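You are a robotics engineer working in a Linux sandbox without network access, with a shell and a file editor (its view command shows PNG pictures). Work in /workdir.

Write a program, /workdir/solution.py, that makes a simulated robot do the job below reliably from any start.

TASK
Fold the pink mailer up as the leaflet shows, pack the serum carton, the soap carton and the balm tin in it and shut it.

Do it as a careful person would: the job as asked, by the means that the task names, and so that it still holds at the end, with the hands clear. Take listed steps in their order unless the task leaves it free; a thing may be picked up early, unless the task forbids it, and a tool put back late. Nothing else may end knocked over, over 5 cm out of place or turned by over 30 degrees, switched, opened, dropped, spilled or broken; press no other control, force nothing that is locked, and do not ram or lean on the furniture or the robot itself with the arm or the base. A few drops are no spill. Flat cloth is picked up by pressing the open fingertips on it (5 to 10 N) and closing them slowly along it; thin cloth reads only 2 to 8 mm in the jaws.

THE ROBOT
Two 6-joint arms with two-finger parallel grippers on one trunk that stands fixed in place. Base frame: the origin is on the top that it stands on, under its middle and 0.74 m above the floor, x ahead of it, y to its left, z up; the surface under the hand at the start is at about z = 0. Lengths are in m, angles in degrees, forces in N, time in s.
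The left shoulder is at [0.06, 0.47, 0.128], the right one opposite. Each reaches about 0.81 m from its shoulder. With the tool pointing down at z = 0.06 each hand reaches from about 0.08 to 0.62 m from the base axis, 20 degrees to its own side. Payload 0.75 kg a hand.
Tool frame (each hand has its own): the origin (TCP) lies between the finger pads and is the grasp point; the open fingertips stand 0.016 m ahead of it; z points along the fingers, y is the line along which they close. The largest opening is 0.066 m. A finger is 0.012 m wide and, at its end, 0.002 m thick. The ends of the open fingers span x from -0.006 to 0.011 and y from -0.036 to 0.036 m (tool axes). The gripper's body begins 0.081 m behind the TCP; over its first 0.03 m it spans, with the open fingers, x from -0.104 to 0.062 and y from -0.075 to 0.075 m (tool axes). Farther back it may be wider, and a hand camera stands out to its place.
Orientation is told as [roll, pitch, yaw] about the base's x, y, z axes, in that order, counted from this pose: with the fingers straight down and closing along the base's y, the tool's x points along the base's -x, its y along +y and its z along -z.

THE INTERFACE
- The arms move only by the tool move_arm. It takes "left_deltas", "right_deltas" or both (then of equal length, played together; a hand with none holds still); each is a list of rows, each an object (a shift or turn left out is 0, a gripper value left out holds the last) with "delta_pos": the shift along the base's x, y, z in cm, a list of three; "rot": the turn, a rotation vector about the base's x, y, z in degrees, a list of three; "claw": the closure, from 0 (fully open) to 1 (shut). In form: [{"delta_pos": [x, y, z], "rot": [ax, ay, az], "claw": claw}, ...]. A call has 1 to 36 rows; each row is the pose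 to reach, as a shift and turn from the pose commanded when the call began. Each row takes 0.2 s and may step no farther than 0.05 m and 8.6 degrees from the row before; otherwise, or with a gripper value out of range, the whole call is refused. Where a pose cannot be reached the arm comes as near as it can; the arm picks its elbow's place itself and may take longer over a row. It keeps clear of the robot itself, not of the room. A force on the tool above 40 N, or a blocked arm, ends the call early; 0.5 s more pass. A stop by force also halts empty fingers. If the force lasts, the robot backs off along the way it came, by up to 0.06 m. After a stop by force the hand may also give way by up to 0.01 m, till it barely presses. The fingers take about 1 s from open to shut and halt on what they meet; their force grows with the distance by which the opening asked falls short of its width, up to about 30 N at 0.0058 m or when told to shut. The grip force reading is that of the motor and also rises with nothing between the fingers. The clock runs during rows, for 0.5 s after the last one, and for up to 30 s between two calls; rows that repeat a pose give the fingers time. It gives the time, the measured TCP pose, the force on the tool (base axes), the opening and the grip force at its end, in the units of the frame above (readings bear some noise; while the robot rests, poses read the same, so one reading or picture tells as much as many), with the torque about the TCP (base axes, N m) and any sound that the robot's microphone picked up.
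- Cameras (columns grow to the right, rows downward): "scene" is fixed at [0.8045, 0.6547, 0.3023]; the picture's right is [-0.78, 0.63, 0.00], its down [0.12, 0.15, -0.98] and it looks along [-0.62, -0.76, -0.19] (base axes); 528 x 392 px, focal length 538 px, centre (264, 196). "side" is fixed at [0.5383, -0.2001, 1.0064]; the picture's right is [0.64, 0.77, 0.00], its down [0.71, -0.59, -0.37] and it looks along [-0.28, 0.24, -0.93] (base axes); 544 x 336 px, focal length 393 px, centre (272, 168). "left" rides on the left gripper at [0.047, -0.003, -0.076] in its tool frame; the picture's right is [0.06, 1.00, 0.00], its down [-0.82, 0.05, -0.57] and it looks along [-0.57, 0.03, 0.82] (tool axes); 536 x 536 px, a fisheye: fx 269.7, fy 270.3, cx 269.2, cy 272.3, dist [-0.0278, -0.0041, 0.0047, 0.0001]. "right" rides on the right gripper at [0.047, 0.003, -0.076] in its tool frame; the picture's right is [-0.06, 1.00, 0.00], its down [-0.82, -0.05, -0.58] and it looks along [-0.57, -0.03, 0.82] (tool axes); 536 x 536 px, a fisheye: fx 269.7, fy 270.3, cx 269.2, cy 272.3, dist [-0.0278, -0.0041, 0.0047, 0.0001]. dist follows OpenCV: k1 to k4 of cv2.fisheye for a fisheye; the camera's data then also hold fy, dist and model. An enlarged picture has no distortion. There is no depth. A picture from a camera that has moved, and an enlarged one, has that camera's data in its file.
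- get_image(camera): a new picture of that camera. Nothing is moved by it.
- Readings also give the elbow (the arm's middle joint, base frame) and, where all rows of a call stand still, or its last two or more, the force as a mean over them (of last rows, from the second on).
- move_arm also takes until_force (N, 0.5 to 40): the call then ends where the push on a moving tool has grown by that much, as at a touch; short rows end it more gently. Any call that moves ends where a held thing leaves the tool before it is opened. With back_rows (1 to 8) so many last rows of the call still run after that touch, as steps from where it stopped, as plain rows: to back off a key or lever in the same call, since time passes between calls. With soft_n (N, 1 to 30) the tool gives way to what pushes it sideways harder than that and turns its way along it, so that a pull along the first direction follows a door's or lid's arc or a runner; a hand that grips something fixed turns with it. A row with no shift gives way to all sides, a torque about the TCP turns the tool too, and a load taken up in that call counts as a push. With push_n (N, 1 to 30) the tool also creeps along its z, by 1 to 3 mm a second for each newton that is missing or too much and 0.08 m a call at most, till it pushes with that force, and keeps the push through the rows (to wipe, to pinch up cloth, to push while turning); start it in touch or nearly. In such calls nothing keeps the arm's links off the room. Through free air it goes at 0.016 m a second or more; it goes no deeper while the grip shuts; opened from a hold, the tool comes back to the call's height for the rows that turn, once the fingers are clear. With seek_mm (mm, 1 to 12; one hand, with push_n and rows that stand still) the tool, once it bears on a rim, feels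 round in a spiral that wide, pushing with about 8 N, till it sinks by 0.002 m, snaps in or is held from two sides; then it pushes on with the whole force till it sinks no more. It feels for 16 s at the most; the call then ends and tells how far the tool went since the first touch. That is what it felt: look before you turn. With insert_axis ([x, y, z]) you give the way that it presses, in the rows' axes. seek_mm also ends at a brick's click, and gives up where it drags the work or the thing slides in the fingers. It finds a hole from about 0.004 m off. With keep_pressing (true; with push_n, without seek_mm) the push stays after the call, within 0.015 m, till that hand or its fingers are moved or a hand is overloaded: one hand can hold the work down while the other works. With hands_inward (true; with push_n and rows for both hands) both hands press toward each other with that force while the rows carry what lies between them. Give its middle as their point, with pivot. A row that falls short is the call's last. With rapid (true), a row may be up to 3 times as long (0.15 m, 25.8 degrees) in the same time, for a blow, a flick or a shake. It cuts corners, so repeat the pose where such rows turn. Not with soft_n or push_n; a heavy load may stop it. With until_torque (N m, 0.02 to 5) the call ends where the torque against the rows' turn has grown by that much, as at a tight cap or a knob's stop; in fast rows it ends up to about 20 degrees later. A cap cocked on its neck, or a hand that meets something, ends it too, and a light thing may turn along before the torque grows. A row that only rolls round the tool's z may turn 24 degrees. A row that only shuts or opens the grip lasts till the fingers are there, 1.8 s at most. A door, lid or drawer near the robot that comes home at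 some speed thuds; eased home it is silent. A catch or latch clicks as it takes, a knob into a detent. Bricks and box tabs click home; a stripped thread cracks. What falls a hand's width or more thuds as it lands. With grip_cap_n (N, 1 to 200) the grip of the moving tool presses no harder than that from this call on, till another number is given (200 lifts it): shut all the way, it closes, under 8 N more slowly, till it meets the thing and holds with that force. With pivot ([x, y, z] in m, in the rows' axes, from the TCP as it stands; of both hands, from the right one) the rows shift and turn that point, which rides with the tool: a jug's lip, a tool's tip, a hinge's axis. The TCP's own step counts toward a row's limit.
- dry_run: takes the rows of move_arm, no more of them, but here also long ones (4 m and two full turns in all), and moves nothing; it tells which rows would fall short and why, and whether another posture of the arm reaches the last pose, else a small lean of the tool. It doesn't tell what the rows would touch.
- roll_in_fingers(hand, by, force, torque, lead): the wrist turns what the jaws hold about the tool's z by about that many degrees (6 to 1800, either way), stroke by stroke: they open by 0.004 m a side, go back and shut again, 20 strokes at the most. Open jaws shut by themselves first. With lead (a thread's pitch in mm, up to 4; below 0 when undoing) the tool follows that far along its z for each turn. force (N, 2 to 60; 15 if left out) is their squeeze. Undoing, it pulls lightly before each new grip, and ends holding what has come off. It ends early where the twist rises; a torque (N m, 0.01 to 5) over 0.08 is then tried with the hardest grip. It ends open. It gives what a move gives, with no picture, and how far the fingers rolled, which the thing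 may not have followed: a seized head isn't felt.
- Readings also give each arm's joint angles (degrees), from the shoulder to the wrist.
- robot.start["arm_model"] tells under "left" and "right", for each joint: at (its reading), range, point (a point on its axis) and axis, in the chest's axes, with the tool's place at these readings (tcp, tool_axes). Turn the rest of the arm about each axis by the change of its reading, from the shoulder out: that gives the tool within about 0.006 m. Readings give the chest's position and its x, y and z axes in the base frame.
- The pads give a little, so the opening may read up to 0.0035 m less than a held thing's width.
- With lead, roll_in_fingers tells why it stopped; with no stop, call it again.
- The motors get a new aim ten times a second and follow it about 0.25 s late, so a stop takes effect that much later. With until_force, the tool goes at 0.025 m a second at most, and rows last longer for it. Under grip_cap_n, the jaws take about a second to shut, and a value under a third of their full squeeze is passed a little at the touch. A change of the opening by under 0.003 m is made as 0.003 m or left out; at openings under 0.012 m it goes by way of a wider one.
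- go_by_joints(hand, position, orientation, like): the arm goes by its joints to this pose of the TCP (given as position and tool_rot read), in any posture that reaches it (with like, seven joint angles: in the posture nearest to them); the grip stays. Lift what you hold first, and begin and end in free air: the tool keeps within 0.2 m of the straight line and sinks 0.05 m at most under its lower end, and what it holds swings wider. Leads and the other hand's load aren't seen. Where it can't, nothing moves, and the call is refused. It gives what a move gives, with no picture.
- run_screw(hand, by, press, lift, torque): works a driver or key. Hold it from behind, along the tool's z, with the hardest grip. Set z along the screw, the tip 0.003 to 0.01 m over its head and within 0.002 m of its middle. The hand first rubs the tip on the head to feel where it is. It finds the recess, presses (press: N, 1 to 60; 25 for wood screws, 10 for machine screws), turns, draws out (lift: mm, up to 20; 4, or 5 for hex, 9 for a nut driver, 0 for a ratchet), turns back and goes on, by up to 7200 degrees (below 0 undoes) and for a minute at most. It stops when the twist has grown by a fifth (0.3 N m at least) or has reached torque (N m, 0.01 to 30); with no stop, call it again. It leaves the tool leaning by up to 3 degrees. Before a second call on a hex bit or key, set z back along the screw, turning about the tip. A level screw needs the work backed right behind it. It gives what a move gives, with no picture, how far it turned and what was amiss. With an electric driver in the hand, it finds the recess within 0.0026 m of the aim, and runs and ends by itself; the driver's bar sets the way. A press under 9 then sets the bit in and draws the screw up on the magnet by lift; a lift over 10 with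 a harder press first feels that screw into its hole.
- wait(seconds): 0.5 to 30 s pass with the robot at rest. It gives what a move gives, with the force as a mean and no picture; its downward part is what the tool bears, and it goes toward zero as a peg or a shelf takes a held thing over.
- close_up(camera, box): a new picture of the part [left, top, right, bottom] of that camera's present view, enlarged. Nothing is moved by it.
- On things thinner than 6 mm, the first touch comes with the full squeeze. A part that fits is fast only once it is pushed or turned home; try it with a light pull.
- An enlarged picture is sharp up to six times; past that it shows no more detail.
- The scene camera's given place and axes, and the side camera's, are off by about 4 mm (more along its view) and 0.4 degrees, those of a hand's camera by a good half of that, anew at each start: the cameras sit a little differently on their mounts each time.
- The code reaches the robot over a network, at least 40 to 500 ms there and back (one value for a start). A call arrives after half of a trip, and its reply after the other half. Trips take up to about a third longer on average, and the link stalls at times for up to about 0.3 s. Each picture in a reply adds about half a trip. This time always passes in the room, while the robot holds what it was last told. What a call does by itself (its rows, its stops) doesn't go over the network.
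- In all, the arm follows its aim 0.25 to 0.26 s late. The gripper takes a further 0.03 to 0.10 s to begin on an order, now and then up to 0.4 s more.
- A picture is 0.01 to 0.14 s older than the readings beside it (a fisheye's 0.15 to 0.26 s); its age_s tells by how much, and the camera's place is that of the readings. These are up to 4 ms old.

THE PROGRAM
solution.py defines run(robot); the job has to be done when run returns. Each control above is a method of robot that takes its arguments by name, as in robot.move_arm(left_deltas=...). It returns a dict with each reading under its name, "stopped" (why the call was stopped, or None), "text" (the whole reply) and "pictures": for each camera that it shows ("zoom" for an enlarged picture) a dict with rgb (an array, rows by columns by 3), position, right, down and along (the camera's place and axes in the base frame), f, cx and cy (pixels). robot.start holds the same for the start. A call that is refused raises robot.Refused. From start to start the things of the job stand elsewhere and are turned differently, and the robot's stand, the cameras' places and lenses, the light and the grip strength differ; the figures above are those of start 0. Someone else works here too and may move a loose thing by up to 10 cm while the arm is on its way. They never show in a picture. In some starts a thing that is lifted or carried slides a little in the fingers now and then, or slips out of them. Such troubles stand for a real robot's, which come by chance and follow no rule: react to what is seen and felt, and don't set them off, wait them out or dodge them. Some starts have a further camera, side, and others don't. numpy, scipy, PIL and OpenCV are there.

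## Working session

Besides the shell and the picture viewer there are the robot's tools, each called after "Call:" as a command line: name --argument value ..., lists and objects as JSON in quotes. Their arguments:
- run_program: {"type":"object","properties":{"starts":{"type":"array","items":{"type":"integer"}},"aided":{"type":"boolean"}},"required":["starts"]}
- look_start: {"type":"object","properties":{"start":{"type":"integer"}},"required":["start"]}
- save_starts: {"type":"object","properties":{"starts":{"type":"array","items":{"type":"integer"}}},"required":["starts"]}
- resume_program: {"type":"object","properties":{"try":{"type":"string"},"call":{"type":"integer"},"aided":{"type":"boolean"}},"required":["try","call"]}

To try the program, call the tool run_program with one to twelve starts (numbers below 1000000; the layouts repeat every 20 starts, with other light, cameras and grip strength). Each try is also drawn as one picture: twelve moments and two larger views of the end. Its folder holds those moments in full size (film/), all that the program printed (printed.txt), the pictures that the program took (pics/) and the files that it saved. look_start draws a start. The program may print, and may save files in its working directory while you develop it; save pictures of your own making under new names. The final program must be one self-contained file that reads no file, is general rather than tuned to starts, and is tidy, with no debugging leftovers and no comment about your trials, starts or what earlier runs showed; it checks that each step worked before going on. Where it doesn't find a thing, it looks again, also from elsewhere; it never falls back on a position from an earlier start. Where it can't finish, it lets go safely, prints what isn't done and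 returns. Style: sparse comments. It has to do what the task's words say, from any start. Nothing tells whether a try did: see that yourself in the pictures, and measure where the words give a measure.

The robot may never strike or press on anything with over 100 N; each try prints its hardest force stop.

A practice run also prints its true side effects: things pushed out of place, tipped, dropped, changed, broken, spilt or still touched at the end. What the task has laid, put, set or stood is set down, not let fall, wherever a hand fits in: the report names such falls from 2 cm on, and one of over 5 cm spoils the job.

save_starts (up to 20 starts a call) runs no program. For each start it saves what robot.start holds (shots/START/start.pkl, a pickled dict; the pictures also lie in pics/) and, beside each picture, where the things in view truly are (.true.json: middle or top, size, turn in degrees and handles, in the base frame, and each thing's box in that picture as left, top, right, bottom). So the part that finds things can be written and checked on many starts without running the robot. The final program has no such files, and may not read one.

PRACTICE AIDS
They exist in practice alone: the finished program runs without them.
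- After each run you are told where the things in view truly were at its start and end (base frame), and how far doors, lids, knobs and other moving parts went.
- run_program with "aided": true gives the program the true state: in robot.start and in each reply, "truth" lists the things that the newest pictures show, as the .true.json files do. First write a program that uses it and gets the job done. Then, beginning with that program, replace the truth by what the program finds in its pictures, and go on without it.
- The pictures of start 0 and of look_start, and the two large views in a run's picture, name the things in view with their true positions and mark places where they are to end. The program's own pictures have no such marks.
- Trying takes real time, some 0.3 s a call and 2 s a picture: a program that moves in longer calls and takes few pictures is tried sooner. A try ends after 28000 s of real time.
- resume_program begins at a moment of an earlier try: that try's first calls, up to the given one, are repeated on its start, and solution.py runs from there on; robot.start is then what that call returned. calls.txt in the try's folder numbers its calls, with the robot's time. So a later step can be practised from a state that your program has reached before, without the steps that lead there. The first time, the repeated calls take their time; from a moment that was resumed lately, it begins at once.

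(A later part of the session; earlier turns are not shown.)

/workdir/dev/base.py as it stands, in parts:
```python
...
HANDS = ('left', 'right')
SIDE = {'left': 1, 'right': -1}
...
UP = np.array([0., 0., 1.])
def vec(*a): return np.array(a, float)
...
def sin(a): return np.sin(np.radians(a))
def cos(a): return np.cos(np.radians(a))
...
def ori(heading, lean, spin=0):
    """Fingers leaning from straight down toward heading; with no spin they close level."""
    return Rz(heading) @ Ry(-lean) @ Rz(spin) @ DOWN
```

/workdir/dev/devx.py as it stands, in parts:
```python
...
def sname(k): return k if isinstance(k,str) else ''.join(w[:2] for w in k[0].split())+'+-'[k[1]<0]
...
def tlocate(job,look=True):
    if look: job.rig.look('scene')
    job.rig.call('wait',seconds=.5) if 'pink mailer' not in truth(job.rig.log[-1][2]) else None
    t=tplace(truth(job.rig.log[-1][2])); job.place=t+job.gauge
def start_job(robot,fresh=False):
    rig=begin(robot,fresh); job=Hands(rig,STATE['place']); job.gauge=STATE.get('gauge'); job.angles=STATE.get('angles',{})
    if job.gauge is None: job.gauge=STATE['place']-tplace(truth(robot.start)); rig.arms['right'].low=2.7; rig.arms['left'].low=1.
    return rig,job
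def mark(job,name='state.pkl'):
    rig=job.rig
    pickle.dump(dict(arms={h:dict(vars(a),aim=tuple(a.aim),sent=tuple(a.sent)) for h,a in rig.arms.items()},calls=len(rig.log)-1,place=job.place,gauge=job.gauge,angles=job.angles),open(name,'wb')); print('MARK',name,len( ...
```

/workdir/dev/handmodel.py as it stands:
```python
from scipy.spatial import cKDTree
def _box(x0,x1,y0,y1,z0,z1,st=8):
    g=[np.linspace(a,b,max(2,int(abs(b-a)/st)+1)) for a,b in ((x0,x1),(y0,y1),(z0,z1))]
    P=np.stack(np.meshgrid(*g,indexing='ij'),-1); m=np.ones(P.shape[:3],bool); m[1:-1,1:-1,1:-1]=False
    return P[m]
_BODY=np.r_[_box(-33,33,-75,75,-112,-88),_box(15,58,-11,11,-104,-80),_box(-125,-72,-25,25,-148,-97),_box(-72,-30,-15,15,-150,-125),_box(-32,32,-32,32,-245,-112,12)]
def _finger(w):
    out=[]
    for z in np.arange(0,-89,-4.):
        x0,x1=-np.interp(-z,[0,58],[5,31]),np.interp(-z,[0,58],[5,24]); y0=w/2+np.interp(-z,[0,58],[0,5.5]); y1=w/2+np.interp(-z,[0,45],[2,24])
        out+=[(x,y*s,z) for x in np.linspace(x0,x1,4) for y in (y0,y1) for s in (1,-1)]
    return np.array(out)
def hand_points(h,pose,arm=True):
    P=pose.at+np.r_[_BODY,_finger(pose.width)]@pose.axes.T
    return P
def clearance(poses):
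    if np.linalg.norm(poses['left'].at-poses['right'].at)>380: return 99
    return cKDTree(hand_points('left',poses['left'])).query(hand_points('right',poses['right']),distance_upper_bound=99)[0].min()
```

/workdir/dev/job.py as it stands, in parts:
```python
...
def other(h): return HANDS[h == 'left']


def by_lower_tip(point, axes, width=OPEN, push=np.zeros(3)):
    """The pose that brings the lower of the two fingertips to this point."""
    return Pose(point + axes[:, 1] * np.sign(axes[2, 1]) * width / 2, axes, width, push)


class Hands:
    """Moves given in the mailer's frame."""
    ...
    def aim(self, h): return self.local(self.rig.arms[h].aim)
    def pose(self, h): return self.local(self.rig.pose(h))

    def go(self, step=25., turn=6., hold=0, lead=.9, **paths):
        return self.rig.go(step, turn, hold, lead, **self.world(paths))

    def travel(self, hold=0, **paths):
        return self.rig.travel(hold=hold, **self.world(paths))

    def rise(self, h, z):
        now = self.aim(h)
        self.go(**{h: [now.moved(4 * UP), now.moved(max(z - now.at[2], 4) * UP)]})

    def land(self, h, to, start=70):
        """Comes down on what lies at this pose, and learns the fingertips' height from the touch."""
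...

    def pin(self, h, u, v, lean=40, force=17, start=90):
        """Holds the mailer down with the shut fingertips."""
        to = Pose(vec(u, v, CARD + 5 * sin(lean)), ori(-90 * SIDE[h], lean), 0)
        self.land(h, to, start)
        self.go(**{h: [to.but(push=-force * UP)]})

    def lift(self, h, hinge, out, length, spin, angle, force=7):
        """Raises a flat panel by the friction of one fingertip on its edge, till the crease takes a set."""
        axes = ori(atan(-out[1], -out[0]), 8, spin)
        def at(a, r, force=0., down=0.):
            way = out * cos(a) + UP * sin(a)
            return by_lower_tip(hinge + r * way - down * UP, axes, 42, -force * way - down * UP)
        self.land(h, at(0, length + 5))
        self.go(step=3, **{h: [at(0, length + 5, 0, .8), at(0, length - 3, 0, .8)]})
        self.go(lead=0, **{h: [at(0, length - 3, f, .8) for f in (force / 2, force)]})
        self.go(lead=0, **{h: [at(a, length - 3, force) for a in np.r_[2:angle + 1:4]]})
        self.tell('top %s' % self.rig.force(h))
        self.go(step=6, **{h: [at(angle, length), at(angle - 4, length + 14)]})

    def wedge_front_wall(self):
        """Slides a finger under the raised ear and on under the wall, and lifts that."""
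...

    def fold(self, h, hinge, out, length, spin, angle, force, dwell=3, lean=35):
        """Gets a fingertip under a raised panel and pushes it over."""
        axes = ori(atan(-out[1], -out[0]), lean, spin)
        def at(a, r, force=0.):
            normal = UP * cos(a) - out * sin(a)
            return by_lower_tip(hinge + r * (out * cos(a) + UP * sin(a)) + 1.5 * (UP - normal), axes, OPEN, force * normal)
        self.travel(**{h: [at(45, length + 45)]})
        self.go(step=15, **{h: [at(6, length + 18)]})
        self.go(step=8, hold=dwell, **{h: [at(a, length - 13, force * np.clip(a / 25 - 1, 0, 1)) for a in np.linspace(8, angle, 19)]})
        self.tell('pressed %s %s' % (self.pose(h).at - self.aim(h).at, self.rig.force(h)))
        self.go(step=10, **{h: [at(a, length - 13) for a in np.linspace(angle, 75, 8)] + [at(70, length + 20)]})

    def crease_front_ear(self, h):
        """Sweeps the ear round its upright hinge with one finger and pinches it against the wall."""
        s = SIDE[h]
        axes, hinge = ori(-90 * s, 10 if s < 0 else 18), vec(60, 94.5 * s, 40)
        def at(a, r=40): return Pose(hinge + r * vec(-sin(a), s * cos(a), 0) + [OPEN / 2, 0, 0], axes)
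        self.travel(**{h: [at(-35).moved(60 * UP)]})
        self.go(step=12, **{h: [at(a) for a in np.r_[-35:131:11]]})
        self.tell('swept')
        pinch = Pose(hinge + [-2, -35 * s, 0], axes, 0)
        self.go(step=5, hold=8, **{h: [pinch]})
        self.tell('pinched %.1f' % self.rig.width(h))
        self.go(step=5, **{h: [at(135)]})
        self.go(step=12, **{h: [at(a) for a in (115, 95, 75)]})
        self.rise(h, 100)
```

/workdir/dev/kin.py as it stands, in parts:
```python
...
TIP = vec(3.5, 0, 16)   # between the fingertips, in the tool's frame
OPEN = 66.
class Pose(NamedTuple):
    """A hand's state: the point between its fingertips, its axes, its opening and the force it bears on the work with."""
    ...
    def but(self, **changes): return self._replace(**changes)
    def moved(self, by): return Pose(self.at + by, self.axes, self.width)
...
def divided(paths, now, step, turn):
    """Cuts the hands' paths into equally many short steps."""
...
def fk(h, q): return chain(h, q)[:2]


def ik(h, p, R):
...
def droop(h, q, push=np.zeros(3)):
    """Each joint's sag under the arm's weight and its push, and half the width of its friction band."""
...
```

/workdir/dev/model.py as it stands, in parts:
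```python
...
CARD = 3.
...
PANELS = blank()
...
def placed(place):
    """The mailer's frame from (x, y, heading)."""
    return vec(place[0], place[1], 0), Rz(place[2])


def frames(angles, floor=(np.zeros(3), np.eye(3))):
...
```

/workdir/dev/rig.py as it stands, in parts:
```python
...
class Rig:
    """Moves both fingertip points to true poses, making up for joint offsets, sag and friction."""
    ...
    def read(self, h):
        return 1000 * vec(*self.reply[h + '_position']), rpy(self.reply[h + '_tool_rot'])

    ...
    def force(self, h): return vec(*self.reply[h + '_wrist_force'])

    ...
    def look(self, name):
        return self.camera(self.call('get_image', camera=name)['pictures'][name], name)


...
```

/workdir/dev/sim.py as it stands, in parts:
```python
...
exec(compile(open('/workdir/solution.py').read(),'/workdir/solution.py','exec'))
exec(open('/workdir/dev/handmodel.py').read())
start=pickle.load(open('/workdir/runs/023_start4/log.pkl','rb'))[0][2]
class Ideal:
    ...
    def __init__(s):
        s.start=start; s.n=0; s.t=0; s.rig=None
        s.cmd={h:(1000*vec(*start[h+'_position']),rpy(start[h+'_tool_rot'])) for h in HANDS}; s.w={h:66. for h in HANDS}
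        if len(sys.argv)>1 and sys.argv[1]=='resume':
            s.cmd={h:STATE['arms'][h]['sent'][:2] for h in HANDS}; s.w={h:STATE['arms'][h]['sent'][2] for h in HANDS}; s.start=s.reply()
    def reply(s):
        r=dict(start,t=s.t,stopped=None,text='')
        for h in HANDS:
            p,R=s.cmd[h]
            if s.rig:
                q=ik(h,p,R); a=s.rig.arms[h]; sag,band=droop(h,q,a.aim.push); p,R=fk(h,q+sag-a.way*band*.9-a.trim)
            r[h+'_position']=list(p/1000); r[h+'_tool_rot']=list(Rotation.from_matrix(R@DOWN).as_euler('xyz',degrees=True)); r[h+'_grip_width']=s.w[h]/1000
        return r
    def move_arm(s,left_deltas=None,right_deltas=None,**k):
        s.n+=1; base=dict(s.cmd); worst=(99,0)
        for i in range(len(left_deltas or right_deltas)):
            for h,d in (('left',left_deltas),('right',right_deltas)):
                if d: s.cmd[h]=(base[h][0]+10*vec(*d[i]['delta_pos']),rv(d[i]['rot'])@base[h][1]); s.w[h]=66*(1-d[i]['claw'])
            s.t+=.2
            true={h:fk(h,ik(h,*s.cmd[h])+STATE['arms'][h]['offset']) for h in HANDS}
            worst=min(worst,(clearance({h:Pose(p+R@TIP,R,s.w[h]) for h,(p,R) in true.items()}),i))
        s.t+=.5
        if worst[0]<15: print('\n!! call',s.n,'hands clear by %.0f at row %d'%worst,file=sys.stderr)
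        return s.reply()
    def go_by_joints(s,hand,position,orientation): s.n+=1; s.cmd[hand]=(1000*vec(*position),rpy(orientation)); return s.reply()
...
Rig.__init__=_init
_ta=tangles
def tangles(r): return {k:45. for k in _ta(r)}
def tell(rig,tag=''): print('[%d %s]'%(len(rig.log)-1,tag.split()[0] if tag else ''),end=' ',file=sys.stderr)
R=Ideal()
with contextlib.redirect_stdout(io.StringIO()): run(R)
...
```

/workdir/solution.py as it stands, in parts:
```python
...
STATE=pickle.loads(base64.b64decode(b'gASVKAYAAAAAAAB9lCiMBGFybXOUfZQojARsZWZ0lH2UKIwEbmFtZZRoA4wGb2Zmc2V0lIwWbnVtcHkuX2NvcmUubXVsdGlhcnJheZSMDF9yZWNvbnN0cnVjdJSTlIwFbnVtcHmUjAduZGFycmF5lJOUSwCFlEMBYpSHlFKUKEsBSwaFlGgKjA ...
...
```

Call:
run_program --starts '[4]' --aided true

```text
start 4: the program ran to its end; ended at 233 s after 124 calls; force stops 0; side effects: mailer is still touched; picture: runs/033_start4/film.png
truly, at the start (base frame, m): pink mailer middle [0.277, -0.128, 0.002], turned 93.0 degrees; serum carton middle [0.198, 0.23, 0.024], turned 88.0 degrees; pink mailer inside top [0.273, -0.128, 0.003], turned 93.0 degrees; soap carton middle [0.268, 0.228, 0.02], turned 81.0 degrees; balm tin middle [0.341, 0.213, 0.02], turned 85.0 degrees; pink mailer right outer wall middle [0.27, 0.001, 0.002], turned to -0.0 degrees (shut 90.0, open 0.0); pink mailer right front ear middle [0.358, -0.001, 0.002], turned to -0.0 degrees (shut 90.0, open 0.0); pink mailer front wall middle [0.366, -0.122, 0.002], turned to 0.0 degrees (shut 90.0, open 0.0); pink mailer right wall top middle [0.268, 0.035, 0.002], turned to 0.0 degrees (shut 90.0, open 0.0); pink mailer right back ear middle [0.182, -0.012, 0.002], turned to 0.0 degrees (shut 90.0, open 0.0); pink mailer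 back wall middle [0.188, -0.133, 0.002], turned to -0.0 degrees (shut 90.0, open 0.0); pink mailer right inner wall middle [0.266, 0.068, 0.002], turned to 0.0 degrees (shut 90.0, open 0.0); order board middle [0.27, 0.224, 0.005], turned 85.0 degrees; pink mailer left outer wall middle [0.285, -0.256, 0.002], turned to -0.0 degrees (shut 90.0, open 0.0); pink mailer right lid wing middle [0.093, -0.029, 0.002], turned to 0.0 degrees (shut 90.0, open 0.0); pink mailer left front ear middle [0.373, -0.243, 0.002], turned to -0.0 degrees (shut 90.0, open 0.0)
truly, at the end (base frame, m): pink mailer middle [0.238, -0.143, 0.002], turned 75.0 degrees; serum carton middle [0.198, 0.23, 0.024], turned 88.0 degrees; pink mailer inside top [0.235, -0.142, 0.003], turned 75.0 degrees; soap carton middle [0.268, 0.228, 0.02], turned 81.0 degrees; balm tin middle [0.341, 0.213, 0.02], turned 85.0 degrees; pink mailer left back ear middle [0.129, -0.211, 0.028], turned to 91.6 degrees (shut 90.0, open 0.0); pink mailer back wall middle [0.152, -0.12, 0.002], turned to 0.0 degrees (shut 90.0, open 0.0); pink mailer left outer wall middle [0.205, -0.268, 0.002], turned to 0.3 degrees (shut 90.0, open 0.0); pink mailer right back ear middle [0.177, -0.031, 0.028], turned to 95.3 degrees (shut 90.0, open 0.0); pink mailer left wall top middle [0.196, -0.3, 0.002], turned to 2.8 degrees (shut 90.0, open 0.0); pink mailer left front ear middle [0.275, -0.276, 0.03], turned to 21.6 degrees (shut 90.0, open 0.0); pink mailer left inner wall middle [0.192, -0.317, 0.029], turned to 58.6 degrees (shut 90.0, open 0.0); pink mailer front wall middle [0.313, -0.163, 0.025], turned to 52.1 degrees (shut 90.0, open 0.0); pink mailer lid middle [0.067, -0.097, 0.002], turned to 0.0 degrees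 (shut 90.0, open 0.0); pink mailer left lid wing middle [0.038, -0.203, 0.002], turned to 0.4 degrees (shut 90.0, open 0.0); pink mailer right inner wall middle [0.285, 0.033, 0.027], turned to 57.7 degrees (shut 90.0, open 0.0)
truly, parts that move: pink mailer right outer wall turns from 90 (shut) to 0 (open) degrees: -0 at the start, -0.1 to 0.6 on the way, 0.1 at the end; pink mailer right front ear turns from 90 (shut) to 0 (open) degrees: -0 at the start, -0.1 to 5 on the way, 0.4 at the end; pink mailer front wall turns from 90 (shut) to 0 (open) degrees: 0 at the start, 0 to 96 on the way, 52.1 at the end; pink mailer right wall top turns from 90 (shut) to 0 (open) degrees: 0 at the start, 0 to 0.6 on the way, 0.5 at the end; pink mailer right back ear turns from 90 (shut) to 0 (open) degrees: 0 at the start, 0 to 172 on the way, 95.3 at the end; pink mailer back wall turns from 90 (shut) to 0 (open) degrees: -0 at the start, -0 to -0 on the way, 0 at the end; pink mailer right inner wall turns from 90 (shut) to 0 (open) degrees: 0 at the start, 0 to 116.6 on the way, 57.7 at the end; pink mailer left outer wall turns from 90 (shut) to 0 (open) degrees: -0 at the start, -0.1 to 0.3 on the way, 0.3 at the end
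 253.2 -132.4   -7.6] z2 t0 baea+=1.3 frea-=21.7 front=52.6 wi+=1.2
MARK s1.pkl 44
47 swept [ 262.  -128.8   -2.3] z2 t0 baea+=1.3 frea-=22.8 front=55.2 to-=0.7
48 pinched 5.4 [ 262.6 -128.2   -2. ] z2 t0 baea+=1.3 frea-=9.8 front=69.7 to-=0.7
51 front ear [ 265.2 -127.2   -0.2] z2 t0 baea+=1.3 frea-=21.7 front=52.6 to-=0.7
land right 1.7 [-0.5 -1.2 14.5]; 58 top [-6.1  4.  13. ] [ 266.  -127.8    0. ] z2 t0 baea+=1.3 frea-=21.7 front=52.6 in-=117.2
59 lifted [ 267.2 -128.     0.9] z2 t0 baea+=1.3 frea-=21.7 front=52.5 in-=59.5 to-=2.9
land left 1.4 [ 0.7 -0.5  6.4]; 68 pinned [ 268.2 -126.5    0.8] z2 t0 baea+=1.3 frea-=21.7 in-=59.4 to-=2.9 wi+=1.1
land right 1.7 [-2.4 -1.1 17. ]; 74 top [-1.3 -8.8  7. ] [ 268.  -126.1    0.7] z2 t0 baea+=1.3 baea-=51.5 in-=59.4 to-=2.8 wi+=1.1
75 lifted [ 268.  -126.1    0.7] z2 t0 baea+=1.3 baea-=22.5 in-=59.4 to-=2.8 wi+=1.1
78 pressed [-0.5 -1.1  2.6] [-2.5 -8.8 20.4] [ 268.  -125.6    0.6] z2 t0 baea+=1.3 baea-=172.0 in-=59.4 to-=2.8 wi+=1.1
79 ear [ 268.  -125.6    0.6] z2 t0 baea+=1.2 baea-=94.9 in-=59.4 to-=2.8 wi+=1.1
MARK s2.pkl 80
land right 2.6 [0.7 2.4 7.1]; 89 swept [ 273.8 -129.4   -4.7] z2 t0 baea-=94.7 frea+=2.4 frea-=21.7 front=51.1 in-=59.0 to-=2.8
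90 pinched 3.0 [ 273.4 -129.8   -4.8] z2 t0 baea-=94.7 frea+=1.3 frea-=21.7 front=89.3 in-=59.0 to-=2.8
93 front ear [ 272.6 -129.    -4.2] z2 t0 baea-=94.7 frea-=21.6 front=52.6 in-=59.0 to-=2.8
land left 1.0 [ 0.7  2.1 13.6]; 99 top [-3.2 -3.  12.2] [ 272.  -129.2   -4.1] z2 t0 baea+=1.0 baea-=94.7 frea-=21.6 front=52.5 in+=116.6 to+=0.6 to-=2.8
100 lifted [ 272.4 -129.2   -4.3] z2 t0 baea+=1.0 baea-=94.7 frea-=21.6 front=52.5 in+=58.3 ou+=0.6 to+=0.5 to-=2.8
land right 2.2 [1.2 1.4 6.4]; 109 pinned [ 239.  -142.2  -15.3] z2 t0 baea-=91.6 frea-=21.6 front=52.1 in+=57.7 in-=58.7 to+=0.5 to-=2.8
land left 1.1 [ 0.3  0.6 13.5]; 117 top [ 0.4  4.5 -0.2] [ 238.7 -142.8  -15.1] z2 t0 baea+=57.9 baea-=91.6 frea-=21.6 in+=57.7 in-=58.7 to+=0.5 to-=2.8 wi+=1.0
118 lifted [ 238.2 -142.8  -15.1] z2 t0 baea+=25.9 baea-=91.6 frea-=21.6 in+=57.7 in-=58.7 to+=0.5 to-=2.8 wi+=1.0
121 pressed [-1.2  0.9  3.1] [-1.2 12.2 12.4] [ 238.2 -143.   -15. ] z2 t0 baea+=172.0 baea-=91.6 frea-=21.6 front=52.1 in-=58.7 to-=2.8 wi+=1.0
122 ear [ 238.2 -143.   -15. ] z2 t0 baea+=95.3 baea-=91.6 frea-=21.6 front=52.1 in+=57.7 in-=58.6 to-=2.8 wi+=1.0
MARK s3.pkl 123
124  [ 238.  -143.1  -14.8] z2 t0 baea+=95.3 baea-=91.6 frea-=21.6 front=52.1 in+=57.7 in-=58.6 to-=2.8
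MARK state.pkl 124
```

```bash
cd /workdir; head -14 runs/033_start4/printed.txt | cut -c1-200
```

```text
land left 1.3 [ 0.2 -0.6  6.8]; 9 pinned [ 277.8 -128.     3.1] z2 t0 
land right 2.8 [-0.9 -1.5 12. ]; 15 top [-2.1 -8.9  5.6] [ 277.6 -127.4    3.2] z2 t0 frea-=42.7
16 lifted [ 277.6 -127.4    3.2] z2 t0 frea-=21.3
land left 1.2 [-0.4  2.1 10.8]; 24 pinned [ 277.  -126.6    3.4] z2 t0 frea-=21.3
28 wedged [ 4.5 -9.1 -0.4] [ 278. -126.    4.] z2 t0 frea-=37.7 front=5.7
29 raised [ 4.  -8.5 -5.8] [ 277.4 -126.     3.8] z2 t0 frea-=34.4 front=62.2
30 wedge [ 277.4 -126.     3.8] z2 t0 frea-=22.6 front=28.7
land left 1.0 [-1.4 -0.5  7.1]; 39 pinned [ 276.8 -126.     3.8] z2 t0 frea-=22.6 front=28.6
42 pressed [19.  -9.2  0. ] [13.8 -0.2 10.7] [ 255.4 -131.6   -6.2] z2 t0 baea+=1.4 frea-=21.7 front=96.0 ou+=0.6 to-=1.3
43 front [ 253.2 -132.4   -7.6] z2 t0 baea+=1.3 frea-=21.7 front=52.6 wi+=1.2
MARK s1.pkl 44
47 swept [ 262.  -128.8   -2.3] z2 t0 baea+=1.3 frea-=22.8 front=55.2 to-=0.7
48 pinched 5.4 [ 262.6 -128.2   -2. ] z2 t0 baea+=1.3 frea-=9.8 front=69.7 to-=0.7
51 front ear [ 265.2 -127.2   -0.2] z2 t0 baea+=1.3 frea-=21.7 front=52.6 to-=0.7
```

View /workdir/runs/033_start4/film.png

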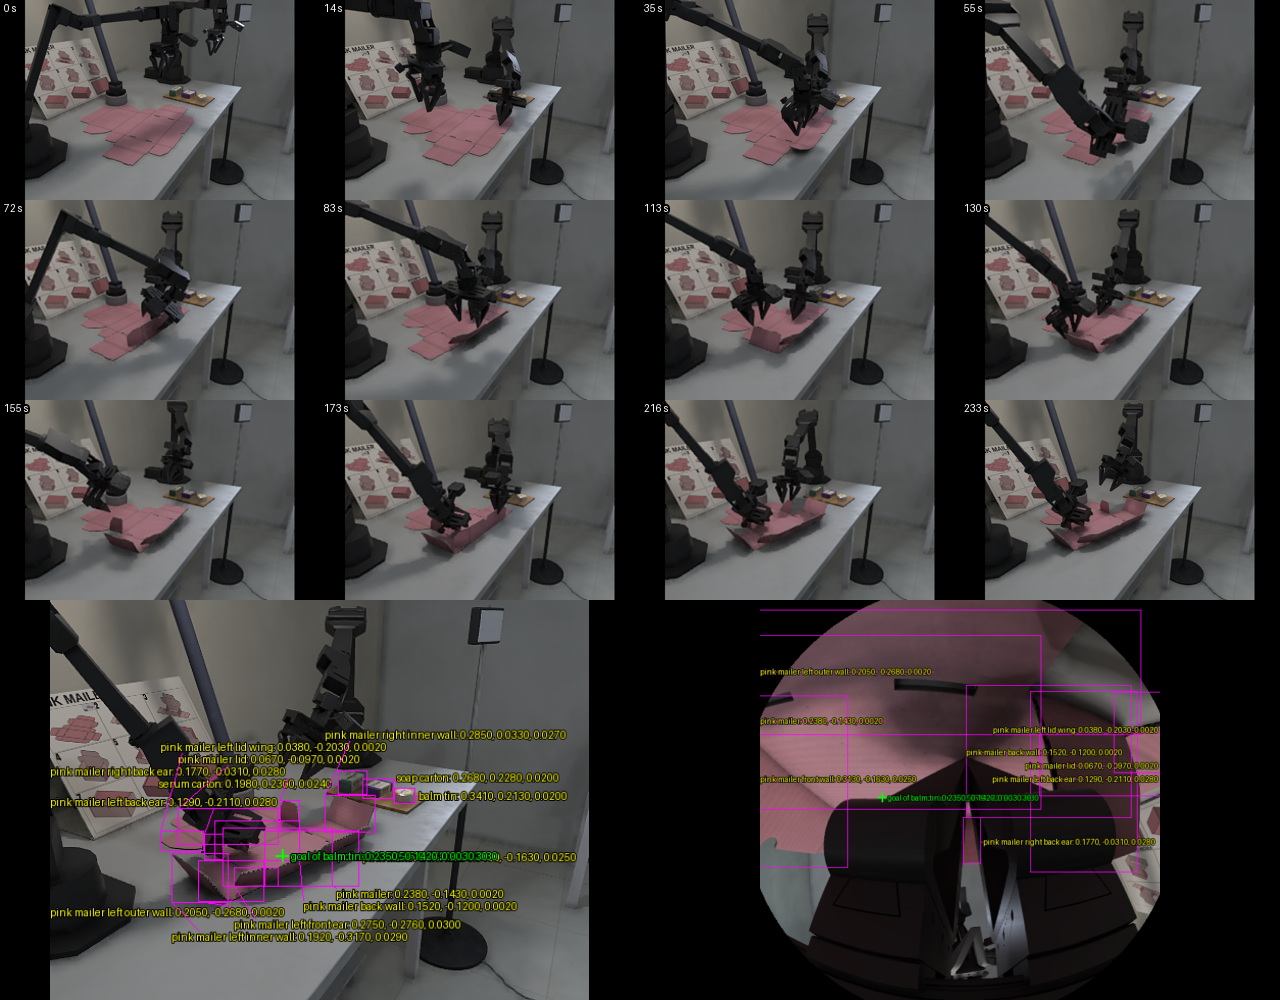

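```bash
cd /workdir; python3 - <<'E'
s=open('dev/job.py').read()
i=s.index("    def pin(self"); j=s.index("    def lift(self")
s=s[:i]+'''    def pin(self, h, u, v, axes, force=18, start=90):
        """Holds the mailer down with the shut fingertips."""
        to = Pose(vec(u, v, CARD + 5 * abs(axes[2, 0]) + 2 * abs(axes[2, 1])), axes, 0)
        self.land(h, to, start)
        self.go(**{h: [to.but(push=-force * UP)]})

'''+s[j:]
i=s.index("    def fold(self"); j=s.index("    def crease_front_ear")
s=s[:i]+'''    def fold(self, h, hinge, out, length, axes, width, angle, force, dwell=3):
        """Gets a fingertip under a raised panel and pushes it over, while the other hand bears against that."""
        holder = self.aim(other(h))
        def at(a, r, force=0.):
            normal = UP * cos(a) - out * sin(a)
            return by_lower_tip(hinge + r * (out * cos(a) + UP * sin(a)) + 1.5 * (UP - normal), axes, width, force * normal)
        self.travel(**{h: [at(45, length + 45)]})
        self.go(step=15, **{h: [at(8, length + 18)]})
        path = [at(a, length - 13, force * np.clip(a / 25 - 1, 0, 1)) for a in np.linspace(10, angle, 19)]
        self.go(step=8, hold=dwell, **{h: path, other(h): [holder.but(push=holder.push - to.push * [.7, .7, 0]) for to in path]})
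        self.tell('pressed %s %s %s' % (self.pose(h).at - self.aim(h).at, self.rig.force(h), self.rig.force(other(h))))
        self.go(step=10, **{h: [at(a, length - 13) for a in np.linspace(angle, 75, 8)] + [at(70, length + 20)], other(h): [holder]})

'''+s[j:]
open('dev/job.py','w').write(s)
m=open('dev/handmodel.py').read()
m+='''
def panel_points(angles,place,least=8):
    F=frames(angles,placed(place)); out=[]; names=[]
    for n,v in PANELS.items():
        P=v[3]; g=np.stack(np.meshgrid(np.arange(P[:,0].min(),P[:,0].max()+.1,4),np.arange(P[:,1].min(),P[:,1].max()+.1,4)),-1).reshape(-1,2)
        g=np.array([p for p in g if cv2.pointPolygonTest(P.astype(np.float32),tuple(map(float,p)),True)>-.5]+list(P))
        X=F[n][0]+np.c_[g,np.full(len(g),1.5)]@F[n][1].T; X=X[X[:,2]>least]; out+=list(X); names+=[n]*len(X)
    return np.array(out).reshape(-1,3),names
'''
open('dev/handmodel.py','w').write(m)
m=open('dev/sim.py').read()
m=m.replace("s.n+=1; base=dict(s.cmd); worst=(99,0)","s.n+=1; base=dict(s.cmd); worst=(99,0); near={}; low={}\n        job=JOB[0] if JOB else None; key=job and (tuple(job.angles.items()),tuple(job.place))\n        if job and key!=s.key: s.key=key; X,s.names=panel_points(job.angles,job.place); s.tree=cKDTree(X) if len(X) else None")
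m=m.replace("s.rig=None\n","s.rig=None; s.key=None; s.tree=None\n",1)
m=m.replace("        s.t+=.5\n        if worst","""            for h,(p,R) in true.items():
                P=hand_points(h,Pose(p+R@TIP,R,s.w[h])); body=((P-p-R@TIP)@R[:,2]<-70)
                low[h]=min(low.get(h,99),P[body,2].min())
                if s.tree is not None and (left_deltas if h=='left' else right_deltas):
                    d,k=s.tree.query(P,distance_upper_bound=30); a=d.argmin()
                    if d[a]<near.get(h,(7,))[0]: near[h]=(d[a],sname(s.names[k[a]]),i,(P[a]-p-R@TIP)@R)
        for h,v in near.items(): print('\\n!! call',s.n,h,'%.0f from %s row %d at'%v[:3],v[3].round(),file=sys.stderr)
        for h,v in low.items():
            if v<8: print('\\n!! call',s.n,h,'body at z %.0f'%v,file=sys.stderr)
        s.t+=.5
        if worst""")
m=m.replace("            true={h:fk(h,ik(h,*s.cmd[h])+STATE['arms'][h]['offset']) for h in HANDS}","""            true={}
            for h in HANDS:
                q=ik(h,*s.cmd[h]); a=s.rig.arms[h]; push=(s.plan[h][s.done+i].push if h in s.plan and s.done+i<len(s.plan[h]) else a.aim.push)
                true[h]=fk(h,q+droop(h,q,push)[0]+a.offset); true[h]=(true[h][0]-a.low*UP,true[h][1])""")
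m=m.replace("        for h,v in near.items()","        s.done+=i+1\n        for h,v in near.items()")
m=m.replace("_ta=tangles","""JOB=[]
_h=Hands.__init__
def _hinit(self,*a): _h(self,*a); JOB[:]=[self]
Hands.__init__=_hinit
_g=Rig.go
def _go(self,step=25.,turn=6.,hold=0,lead=.9,**paths):
    self.robot.plan=divided(paths,{h:self.arms[h].aim for h in paths},step,turn); self.robot.done=0
    r=_g(self,step,turn,hold,lead,**paths); self.robot.plan={}; return r
Rig.go=_go
_ta=tangles""").replace("s.start=start; s.n=0","s.plan={}; s.done=0; s.start=start; s.n=0")
m=m.replace("def tell(rig,tag=''): print('[%d %s]'%(len(rig.log)-1,tag.split()[0] if tag else ''),end=' ',file=sys.stderr)","def tell(rig,tag=''): print('[%d %s]'%(len(rig.log)-1,tag.split()[0] if tag else ''),end=' ',file=sys.stderr)\ndef tlocate(job,look=True): pass")
open('dev/sim.py','w').write(m)
E
cat > dev/f1.py <<'E'
def repin(job,h,u,v,axes,start=20):
    job.rise(h,start); job.pin(h,u,v,axes,start=start); tlocate(job); job.tell('pinned')
def run(robot):
    rig,job=start_job(robot,True); A=job.angles
    try:
        job.pin('left',85,50,ori(-90,40)); tlocate(job); job.tell('pinned')
        job.lift('right',vec(85,-94.5,0),vec(0,-1,0),55.8,-90,62); job.tell('lifted')
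        if tangles(rig.reply)['front ear',-1]<8: return
        repin(job,'left',30,45,ori(-90,40))
        job.wedge_front_wall(); job.tell('wedge'); job.rise('right',80)
        repin(job,'left',-18,-22,ori(-35,42,90)); mark(job,'s0.pkl')
        job.fold('right',vec(59,-22,0),vec(1,0,0),61.3,ori(150,45,90),0,164,6); job.tell('front'); job.rise('right',110); mark(job,'s1.pkl')
        A['front']=85; A['front ear',-1]=20
        repin(job,'left',-18,45,ori(-90,40))
        for h in ('right','left'):
            s=SIDE[h]
            if h=='left':
                job.rise('left',130); job.travel(left=[job.aim('left').moved(vec(60,150,0))]); job.pin('right',-18,-25,ori(90,30)); tlocate(job)
            del A['front']
            job.crease_front_ear(h); job.tell('front ear'); A['front']=85; A['front ear',s]=93
            job.lift(h,vec(-18,162.5*s,0),vec(0,s,0),62.7,90*s,110,9); job.tell('lifted'); job.rise(h,110); A['inner',s]=55
            repin(job,other(h),-88,45 if s<0 else -25,ori(-90,40) if s<0 else ori(90,20),20 if s<0 else 40)
            a=(h,vec(-88,94.5*s,0),vec(0,s,0),55.8)
            job.lift(*a,90*s,62); job.tell('lifted')
            job.fold(*a,ori(-90*s,35,90*s),OPEN,173,2,3); job.tell('ear'); job.rise(h,130); mark(job,'s%d.pkl'%(2.5+s/2)); A['back ear',s]=93
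        rig.look('scene'); job.tell()
    finally: mark(job); pickle.dump(rig.log,open('log.pkl','wb'))
E
./mk f1.py '009*';python3 dev/sim.py 2>&1 | tail -40
```

```text
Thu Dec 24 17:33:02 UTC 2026

!! call 31 left body at z 8
[32 pressed] [33 front] 
!! call 35 left body at z 5

!! call 37 left 5 from frea+ row 1 at [ 33.  75. -88.]

!! call 38 left 5 from frea+ row 2 at [ 33.  75. -88.]

!! call 39 left 5 from frea+ row 0 at [ 33.  75. -88.]
[39 pinned] [41 swept] [42 pinched] [45 front] [51 top] [52 lifted] 
!! call 54 left 7 from frea+ row 0 at [ 33.  75. -88.]
[58 pinned] [64 top] [65 lifted] 
!! call 68 right 2 from in- row 2 at [-31. -57. -68.]
[68 pressed] [69 ear] 
!! call 75 right 5 from frea- row 3 at [ 25. -58. -88.]

!! call 76 right 4 from frea- row 0 at [ 25. -58. -88.]
[78 swept] [79 pinched] [82 front] [88 top] [89 lifted] 
!! call 94 right 4 from baea- row 3 at [ 41.  -0. -80.]

!! call 95 right 5 from baea- row 0 at [ 41.  -0. -80.]
[95 pinned] 
!! call 99 hands clear by 14 at row 3

!! call 100 hands clear by 13 at row 1

!! call 101 hands clear by 3 at row 14
[101 top] 
!! call 102 hands clear by 2 at row 0
[102 lifted] 
!! call 105 left 6 from in+ row 2 at [-31.  57. -68.]

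!! call 105 hands clear by 0 at row 18
[105 pressed] 
!! call 106 hands clear by 1 at row 11
[106 ear] 
!! call 107 hands clear by 4 at row 1
[108 ] 
dry ok 108 calls 217 s
```

```bash
cd /workdir; sed -i 's/axes, hinge = ori(-90 \* s, 10 if s < 0 else 18)/axes, hinge = ori(-90 * s, 10 if s < 0 else 18, 0)/' dev/job.py; cat > dev/f1.py <<'E'
def repin(job,h,u,v,axes,start=20):
    job.rise(h,start); job.pin(h,u,v,axes,start=start); tlocate(job); job.tell('pinned')
def run(robot):
    rig,job=start_job(robot,True); A=job.angles
    try:
        job.pin('left',85,50,ori(-90,40)); tlocate(job); job.tell('pinned')
        job.lift('right',vec(85,-94.5,0),vec(0,-1,0),55.8,-90,62); job.tell('lifted')
        if tangles(rig.reply)['front ear',-1]<8: return
        repin(job,'left',30,45,ori(-90,40))
        job.wedge_front_wall(); job.tell('wedge'); job.rise('right',80)
        repin(job,'left',-18,-22,ori(-35,38,90)); mark(job,'s0.pkl')
        job.fold('right',vec(59,-22,0),vec(1,0,0),61.3,ori(150,45,90),0,164,6); job.tell('front'); job.rise('right',130); mark(job,'s1.pkl')
        A['front']=85; A['front ear',-1]=20
        for h in ('right','left'):
            s=SIDE[h]
            grip,v=(ori(-65,35,90),45) if s<0 else (ori(90,8,180),-45)
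            if h=='left':
                job.rise('left',130); job.travel(left=[job.aim('left').moved(vec(60,150,0))]); job.pin('right',-88,v,grip,start=120); tlocate(job)
            else: repin(job,'left',-88,v,grip); job.travel(right=[Pose(vec(0,-180,110),ori(90,8,-90))])
            a=(h,vec(-88,94.5*s,0),vec(0,s,0),55.8)
            job.lift(*a,90*s,62); job.tell('lifted')
            job.fold(*a,ori(-90*s,42,90*s),0,173,2,3); job.tell('ear'); job.rise(h,130); A['back ear',s]=93
            repin(job,other(h),-18,v,grip)
            del A['front']
            job.crease_front_ear(h); job.tell('front ear'); A['front']=85; A['front ear',s]=93
            job.lift(h,vec(-18,162.5*s,0),vec(0,s,0),62.7,90*s,110,9); job.tell('lifted'); job.rise(h,130); A['inner',s]=55
            mark(job,'s%d.pkl'%(2.5+s/2))
        rig.look('scene'); job.tell()
    finally: mark(job); pickle.dump(rig.log,open('log.pkl','wb'))
E
./mk f1.py '009*';python3 dev/sim.py 2>&1 | grep . | tail -40
```

```text
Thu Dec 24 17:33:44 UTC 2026
[6 pinned] [12 top] [13 lifted] [18 pinned] [21 wedged] [22 raised] [23 wedge] [29 pinned] [32 pressed] [33 front] [39 pinned] [46 top] [47 lifted] [50 pressed] [51 ear] [57 pinned] [59 swept] [60 pinched] [63 front] [69 top] [70 lifted] 
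!! call 75 right 7 from baea- row 8 at [-30.   5. -56.]
!! call 76 right 5 from baea- row 3 at [-31.   5. -64.]
!! call 77 right 4 from baea- row 0 at [-31.   6. -64.]
[83 top] [84 lifted] [87 pressed] [88 ear] 
!! call 93 right 6 from frea- row 3 at [-31.  24. -60.]
!! call 94 right 6 from frea- row 0 at [-30.  24. -56.]
[94 pinned] [96 swept] [97 pinched] [100 front] [106 top] [107 lifted] [109 ] 
dry ok 109 calls 217 s
```

```bash
cd /workdir; sed -i 's/(ori(90,8,180),-45)/(ori(90,8,180),-38)/' dev/f1.py; ./mk f1.py '009*';python3 dev/sim.py 2>&1 | grep -a '!!\|dry\|rror\|Stuck'
```

```text
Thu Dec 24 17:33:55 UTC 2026
dry ok 109 calls 218 s
```

Call:
run_program --starts '[4]' --aided true

```text
start 4: the program ran to its end; ended at 254 s after 134 calls; force stops 0; side effects: mailer is still touched; picture: runs/034_start4/film.png
truly, at the start (base frame, m): pink mailer middle [0.277, -0.128, 0.002], turned 93.0 degrees; serum carton middle [0.198, 0.23, 0.024], turned 88.0 degrees; pink mailer inside top [0.273, -0.128, 0.003], turned 93.0 degrees; soap carton middle [0.268, 0.228, 0.02], turned 81.0 degrees; balm tin middle [0.341, 0.213, 0.02], turned 85.0 degrees; pink mailer right outer wall middle [0.27, 0.001, 0.002], turned to -0.0 degrees (shut 90.0, open 0.0); pink mailer right front ear middle [0.358, -0.001, 0.002], turned to -0.0 degrees (shut 90.0, open 0.0); pink mailer front wall middle [0.366, -0.122, 0.002], turned to 0.0 degrees (shut 90.0, open 0.0); pink mailer right wall top middle [0.268, 0.035, 0.002], turned to 0.0 degrees (shut 90.0, open 0.0); pink mailer right back ear middle [0.182, -0.012, 0.002], turned to 0.0 degrees (shut 90.0, open 0.0); pink mailer back wall middle [0.188, -0.133, 0.002], turned to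 -0.0 degrees (shut 90.0, open 0.0); pink mailer right inner wall middle [0.266, 0.068, 0.002], turned to 0.0 degrees (shut 90.0, open 0.0); order board middle [0.27, 0.224, 0.005], turned 85.0 degrees; pink mailer left outer wall middle [0.285, -0.256, 0.002], turned to -0.0 degrees (shut 90.0, open 0.0); pink mailer right lid wing middle [0.093, -0.029, 0.002], turned to 0.0 degrees (shut 90.0, open 0.0); pink mailer left front ear middle [0.373, -0.243, 0.002], turned to -0.0 degrees (shut 90.0, open 0.0)
truly, at the end (base frame, m): pink mailer middle [0.272, -0.124, 0.002], turned 93.0 degrees; serum carton middle [0.198, 0.23, 0.024], turned 88.0 degrees; pink mailer inside top [0.268, -0.125, 0.003], turned 93.0 degrees; soap carton middle [0.268, 0.228, 0.02], turned 81.0 degrees; balm tin middle [0.341, 0.213, 0.02], turned 85.0 degrees; pink mailer left front ear middle [0.319, -0.215, 0.037], turned to 94.0 degrees (shut 90.0, open 0.0); pink mailer back wall middle [0.183, -0.129, 0.002], turned to 0.0 degrees (shut 90.0, open 0.0); pink mailer left back ear middle [0.189, -0.223, 0.028], turned to 92.4 degrees (shut 90.0, open 0.0); pink mailer left outer wall middle [0.279, -0.253, 0.002], turned to 0.2 degrees (shut 90.0, open 0.0); pink mailer front wall middle [0.339, -0.121, 0.031], turned to 74.7 degrees (shut 90.0, open 0.0); pink mailer left wall top middle [0.281, -0.286, 0.004], turned to 39.7 degrees (shut 90.0, open 0.0); pink mailer right front ear middle [0.309, -0.029, 0.037], turned to 93.8 degrees (shut 90.0, open 0.0); pink mailer right inner wall middle [0.262, 0.061, 0.027], turned to 43.0 degrees (shut 90.0, open 0.0); pink mailer right back ear middle [0.179, -0.036, 0.028], turned to 92.6 degrees (shut 90.0, open 0.0); pink mailer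 right outer wall middle [0.265, 0.004, 0.003], turned to 2.2 degrees (shut 90.0, open 0.0); pink mailer left inner wall middle [0.282, -0.31, 0.027], turned to 4.8 degrees (shut 90.0, open 0.0)
truly, parts that move: pink mailer right outer wall turns from 90 (shut) to 0 (open) degrees: -0 at the start, -0 to 17.5 on the way, 2.2 at the end; pink mailer right front ear turns from 90 (shut) to 0 (open) degrees: -0 at the start, -24 to 172 on the way, 93.8 at the end; pink mailer front wall turns from 90 (shut) to 0 (open) degrees: 0 at the start, 0 to 146 on the way, 74.7 at the end; pink mailer right wall top turns from 90 (shut) to 0 (open) degrees: 0 at the start, 0 to 15.9 on the way, 12.1 at the end; pink mailer right back ear turns from 90 (shut) to 0 (open) degrees: 0 at the start, 0 to 172 on the way, 92.6 at the end; pink mailer back wall turns from 90 (shut) to 0 (open) degrees: -0 at the start, -0.1 to 0.1 on the way, 0 at the end; pink mailer right inner wall turns from 90 (shut) to 0 (open) degrees: 0 at the start, -0.1 to 85 on the way, 43 at the end; pink mailer left outer wall turns from 90 (shut) to 0 (open) degrees: -0 at the start, -0 to 15.3 on the way, 0.2 at the end
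1.3
58 lifted [ 274.  -122.9    3.4] z2 t0 baea+=1.2 baea-=22.9 to+=0.6 wi+=1.3
61 pressed [-0.3 -0.2  1.3] [ -1.8 -10.1  11.7] [-1.2  2.5 23.5] [ 274.  -122.9    3.4] z2 t0 baea+=1.2 baea-=172.0 to+=0.6 wi+=1.3
62 ear [ 274.  -122.9    3.4] z2 t0 baea+=1.2 baea-=92.5 to+=0.6 wi+=1.3
land left 0.3 [0.9 0.6 6.5]; 71 pinned [ 274.  -123.     3.5] z2 t0 baea+=1.2 baea-=92.5 frea+=-10.3 front=76.5 to+=0.6
73 swept [ 273.  -123.     2.9] z2 t0 baea+=1.2 frea+=-10.3 frea-=132.6 front=79.7 to+=0.6 to-=1.3
74 pinched 7.0 [ 273.  -123.     2.9] z2 t0 baea+=1.2 baea-=92.5 frea+=-10.3 frea-=172.0 front=85.1 to+=0.6 to-=1.3
77 front ear [ 273.  -123.     2.9] z2 t0 baea+=1.2 frea+=-10.3 frea-=94.1 front=75.2 to+=0.6 to-=1.3
land right 2.0 [-2.7 -2.4 17.3]; 85 top [-2.  -3.5  0.5] [ 273.  -123.     2.9] z2 t0 baea+=1.1 baea-=92.5 frea+=-10.2 frea-=94.1 front=75.2 in-=16.4 ou-=4.3 to+=0.6 to-=76.7
86 lifted [ 273.  -123.     2.9] z2 t0 baea+=1.1 baea-=92.5 frea+=-10.2 frea-=94.1 front=75.2 in-=13.1 ou-=15.3 to+=0.6 to-=78.9
MARK s2.pkl 87
land right 1.4 [ 1.  -0.2  9.3]; land left 1.1 [-1.2  0.2  8.8]; 104 top [-0.9  4.4  1.3] [ 273.  -122.     2.9] z2 t0 baea+=58.1 baea-=92.4 frea-=94.1 to+=0.6 wi+=1.2
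105 lifted [ 273.  -122.     2.9] z2 t0 baea+=26.2 baea-=92.4 frea-=94.1 to+=0.6 wi+=1.2
108 pressed [-0.5 -0.1  1.1] [-1.   5.5  6.2] [-1.8 -0.8 21.9] [ 273.  -122.3    2.9] z2 t0 baea+=172.0 baea-=92.4 frea-=94.1 to+=0.6 to-=39.7 wi+=1.2
109 ear [ 273.  -122.3    2.9] z2 t0 baea+=92.7 baea-=92.4 frea-=94.1 to+=0.6 wi+=1.2
land right 1.5 [-0.8 -2.  13.3]; 117 pinned [ 272.2 -123.     2.9] z2 t0 baea+=92.7 baea-=92.4 frea-=94.1 front=75.2 in-=4.8 to+=0.6 to-=39.7
119 swept [ 272.  -123.     2.9] z2 t0 baea-=92.4 frea+=131.4 frea-=94.1 front=78.7 in-=4.8 to+=0.6 to-=39.7
120 pinched 7.4 [ 272.2 -123.     2.9] z2 t0 baea+=92.7 baea-=92.4 frea+=172.0 frea-=94.1 front=88.9 in-=4.8 to+=0.6 to-=39.7
123 front ear [ 272.2 -123.     2.9] z2 t0 baea+=92.7 baea-=92.4 frea+=93.8 frea-=94.0 front=74.7 in-=4.8 to+=0.6 to-=39.7
land left 1.0 [ 1.1 -0.2  9.9]; 131 top [-1.5  4.6  0.6] [ 272.  -124.4    3. ] z2 t0 baea+=92.6 baea-=92.4 frea+=93.8 frea-=94.0 front=74.7 in+=85.0 ou+=5.0 to+=15.9 to-=39.7
132 lifted [ 272.  -124.4    3. ] z2 t0 baea+=92.6 baea-=92.4 frea+=93.8 frea-=94.0 front=74.7 in+=82.4 ou+=17.5 to+=12.1 to-=39.7
MARK s3.pkl 133
134  [ 272.  -124.4    3. ] z2 t0 baea+=92.6 baea-=92.4 frea+=93.8 frea-=94.0 front=74.7 in+=43.0 in-=4.8 ou+=2.2 to-=39.7
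MARK state.pkl 134
```

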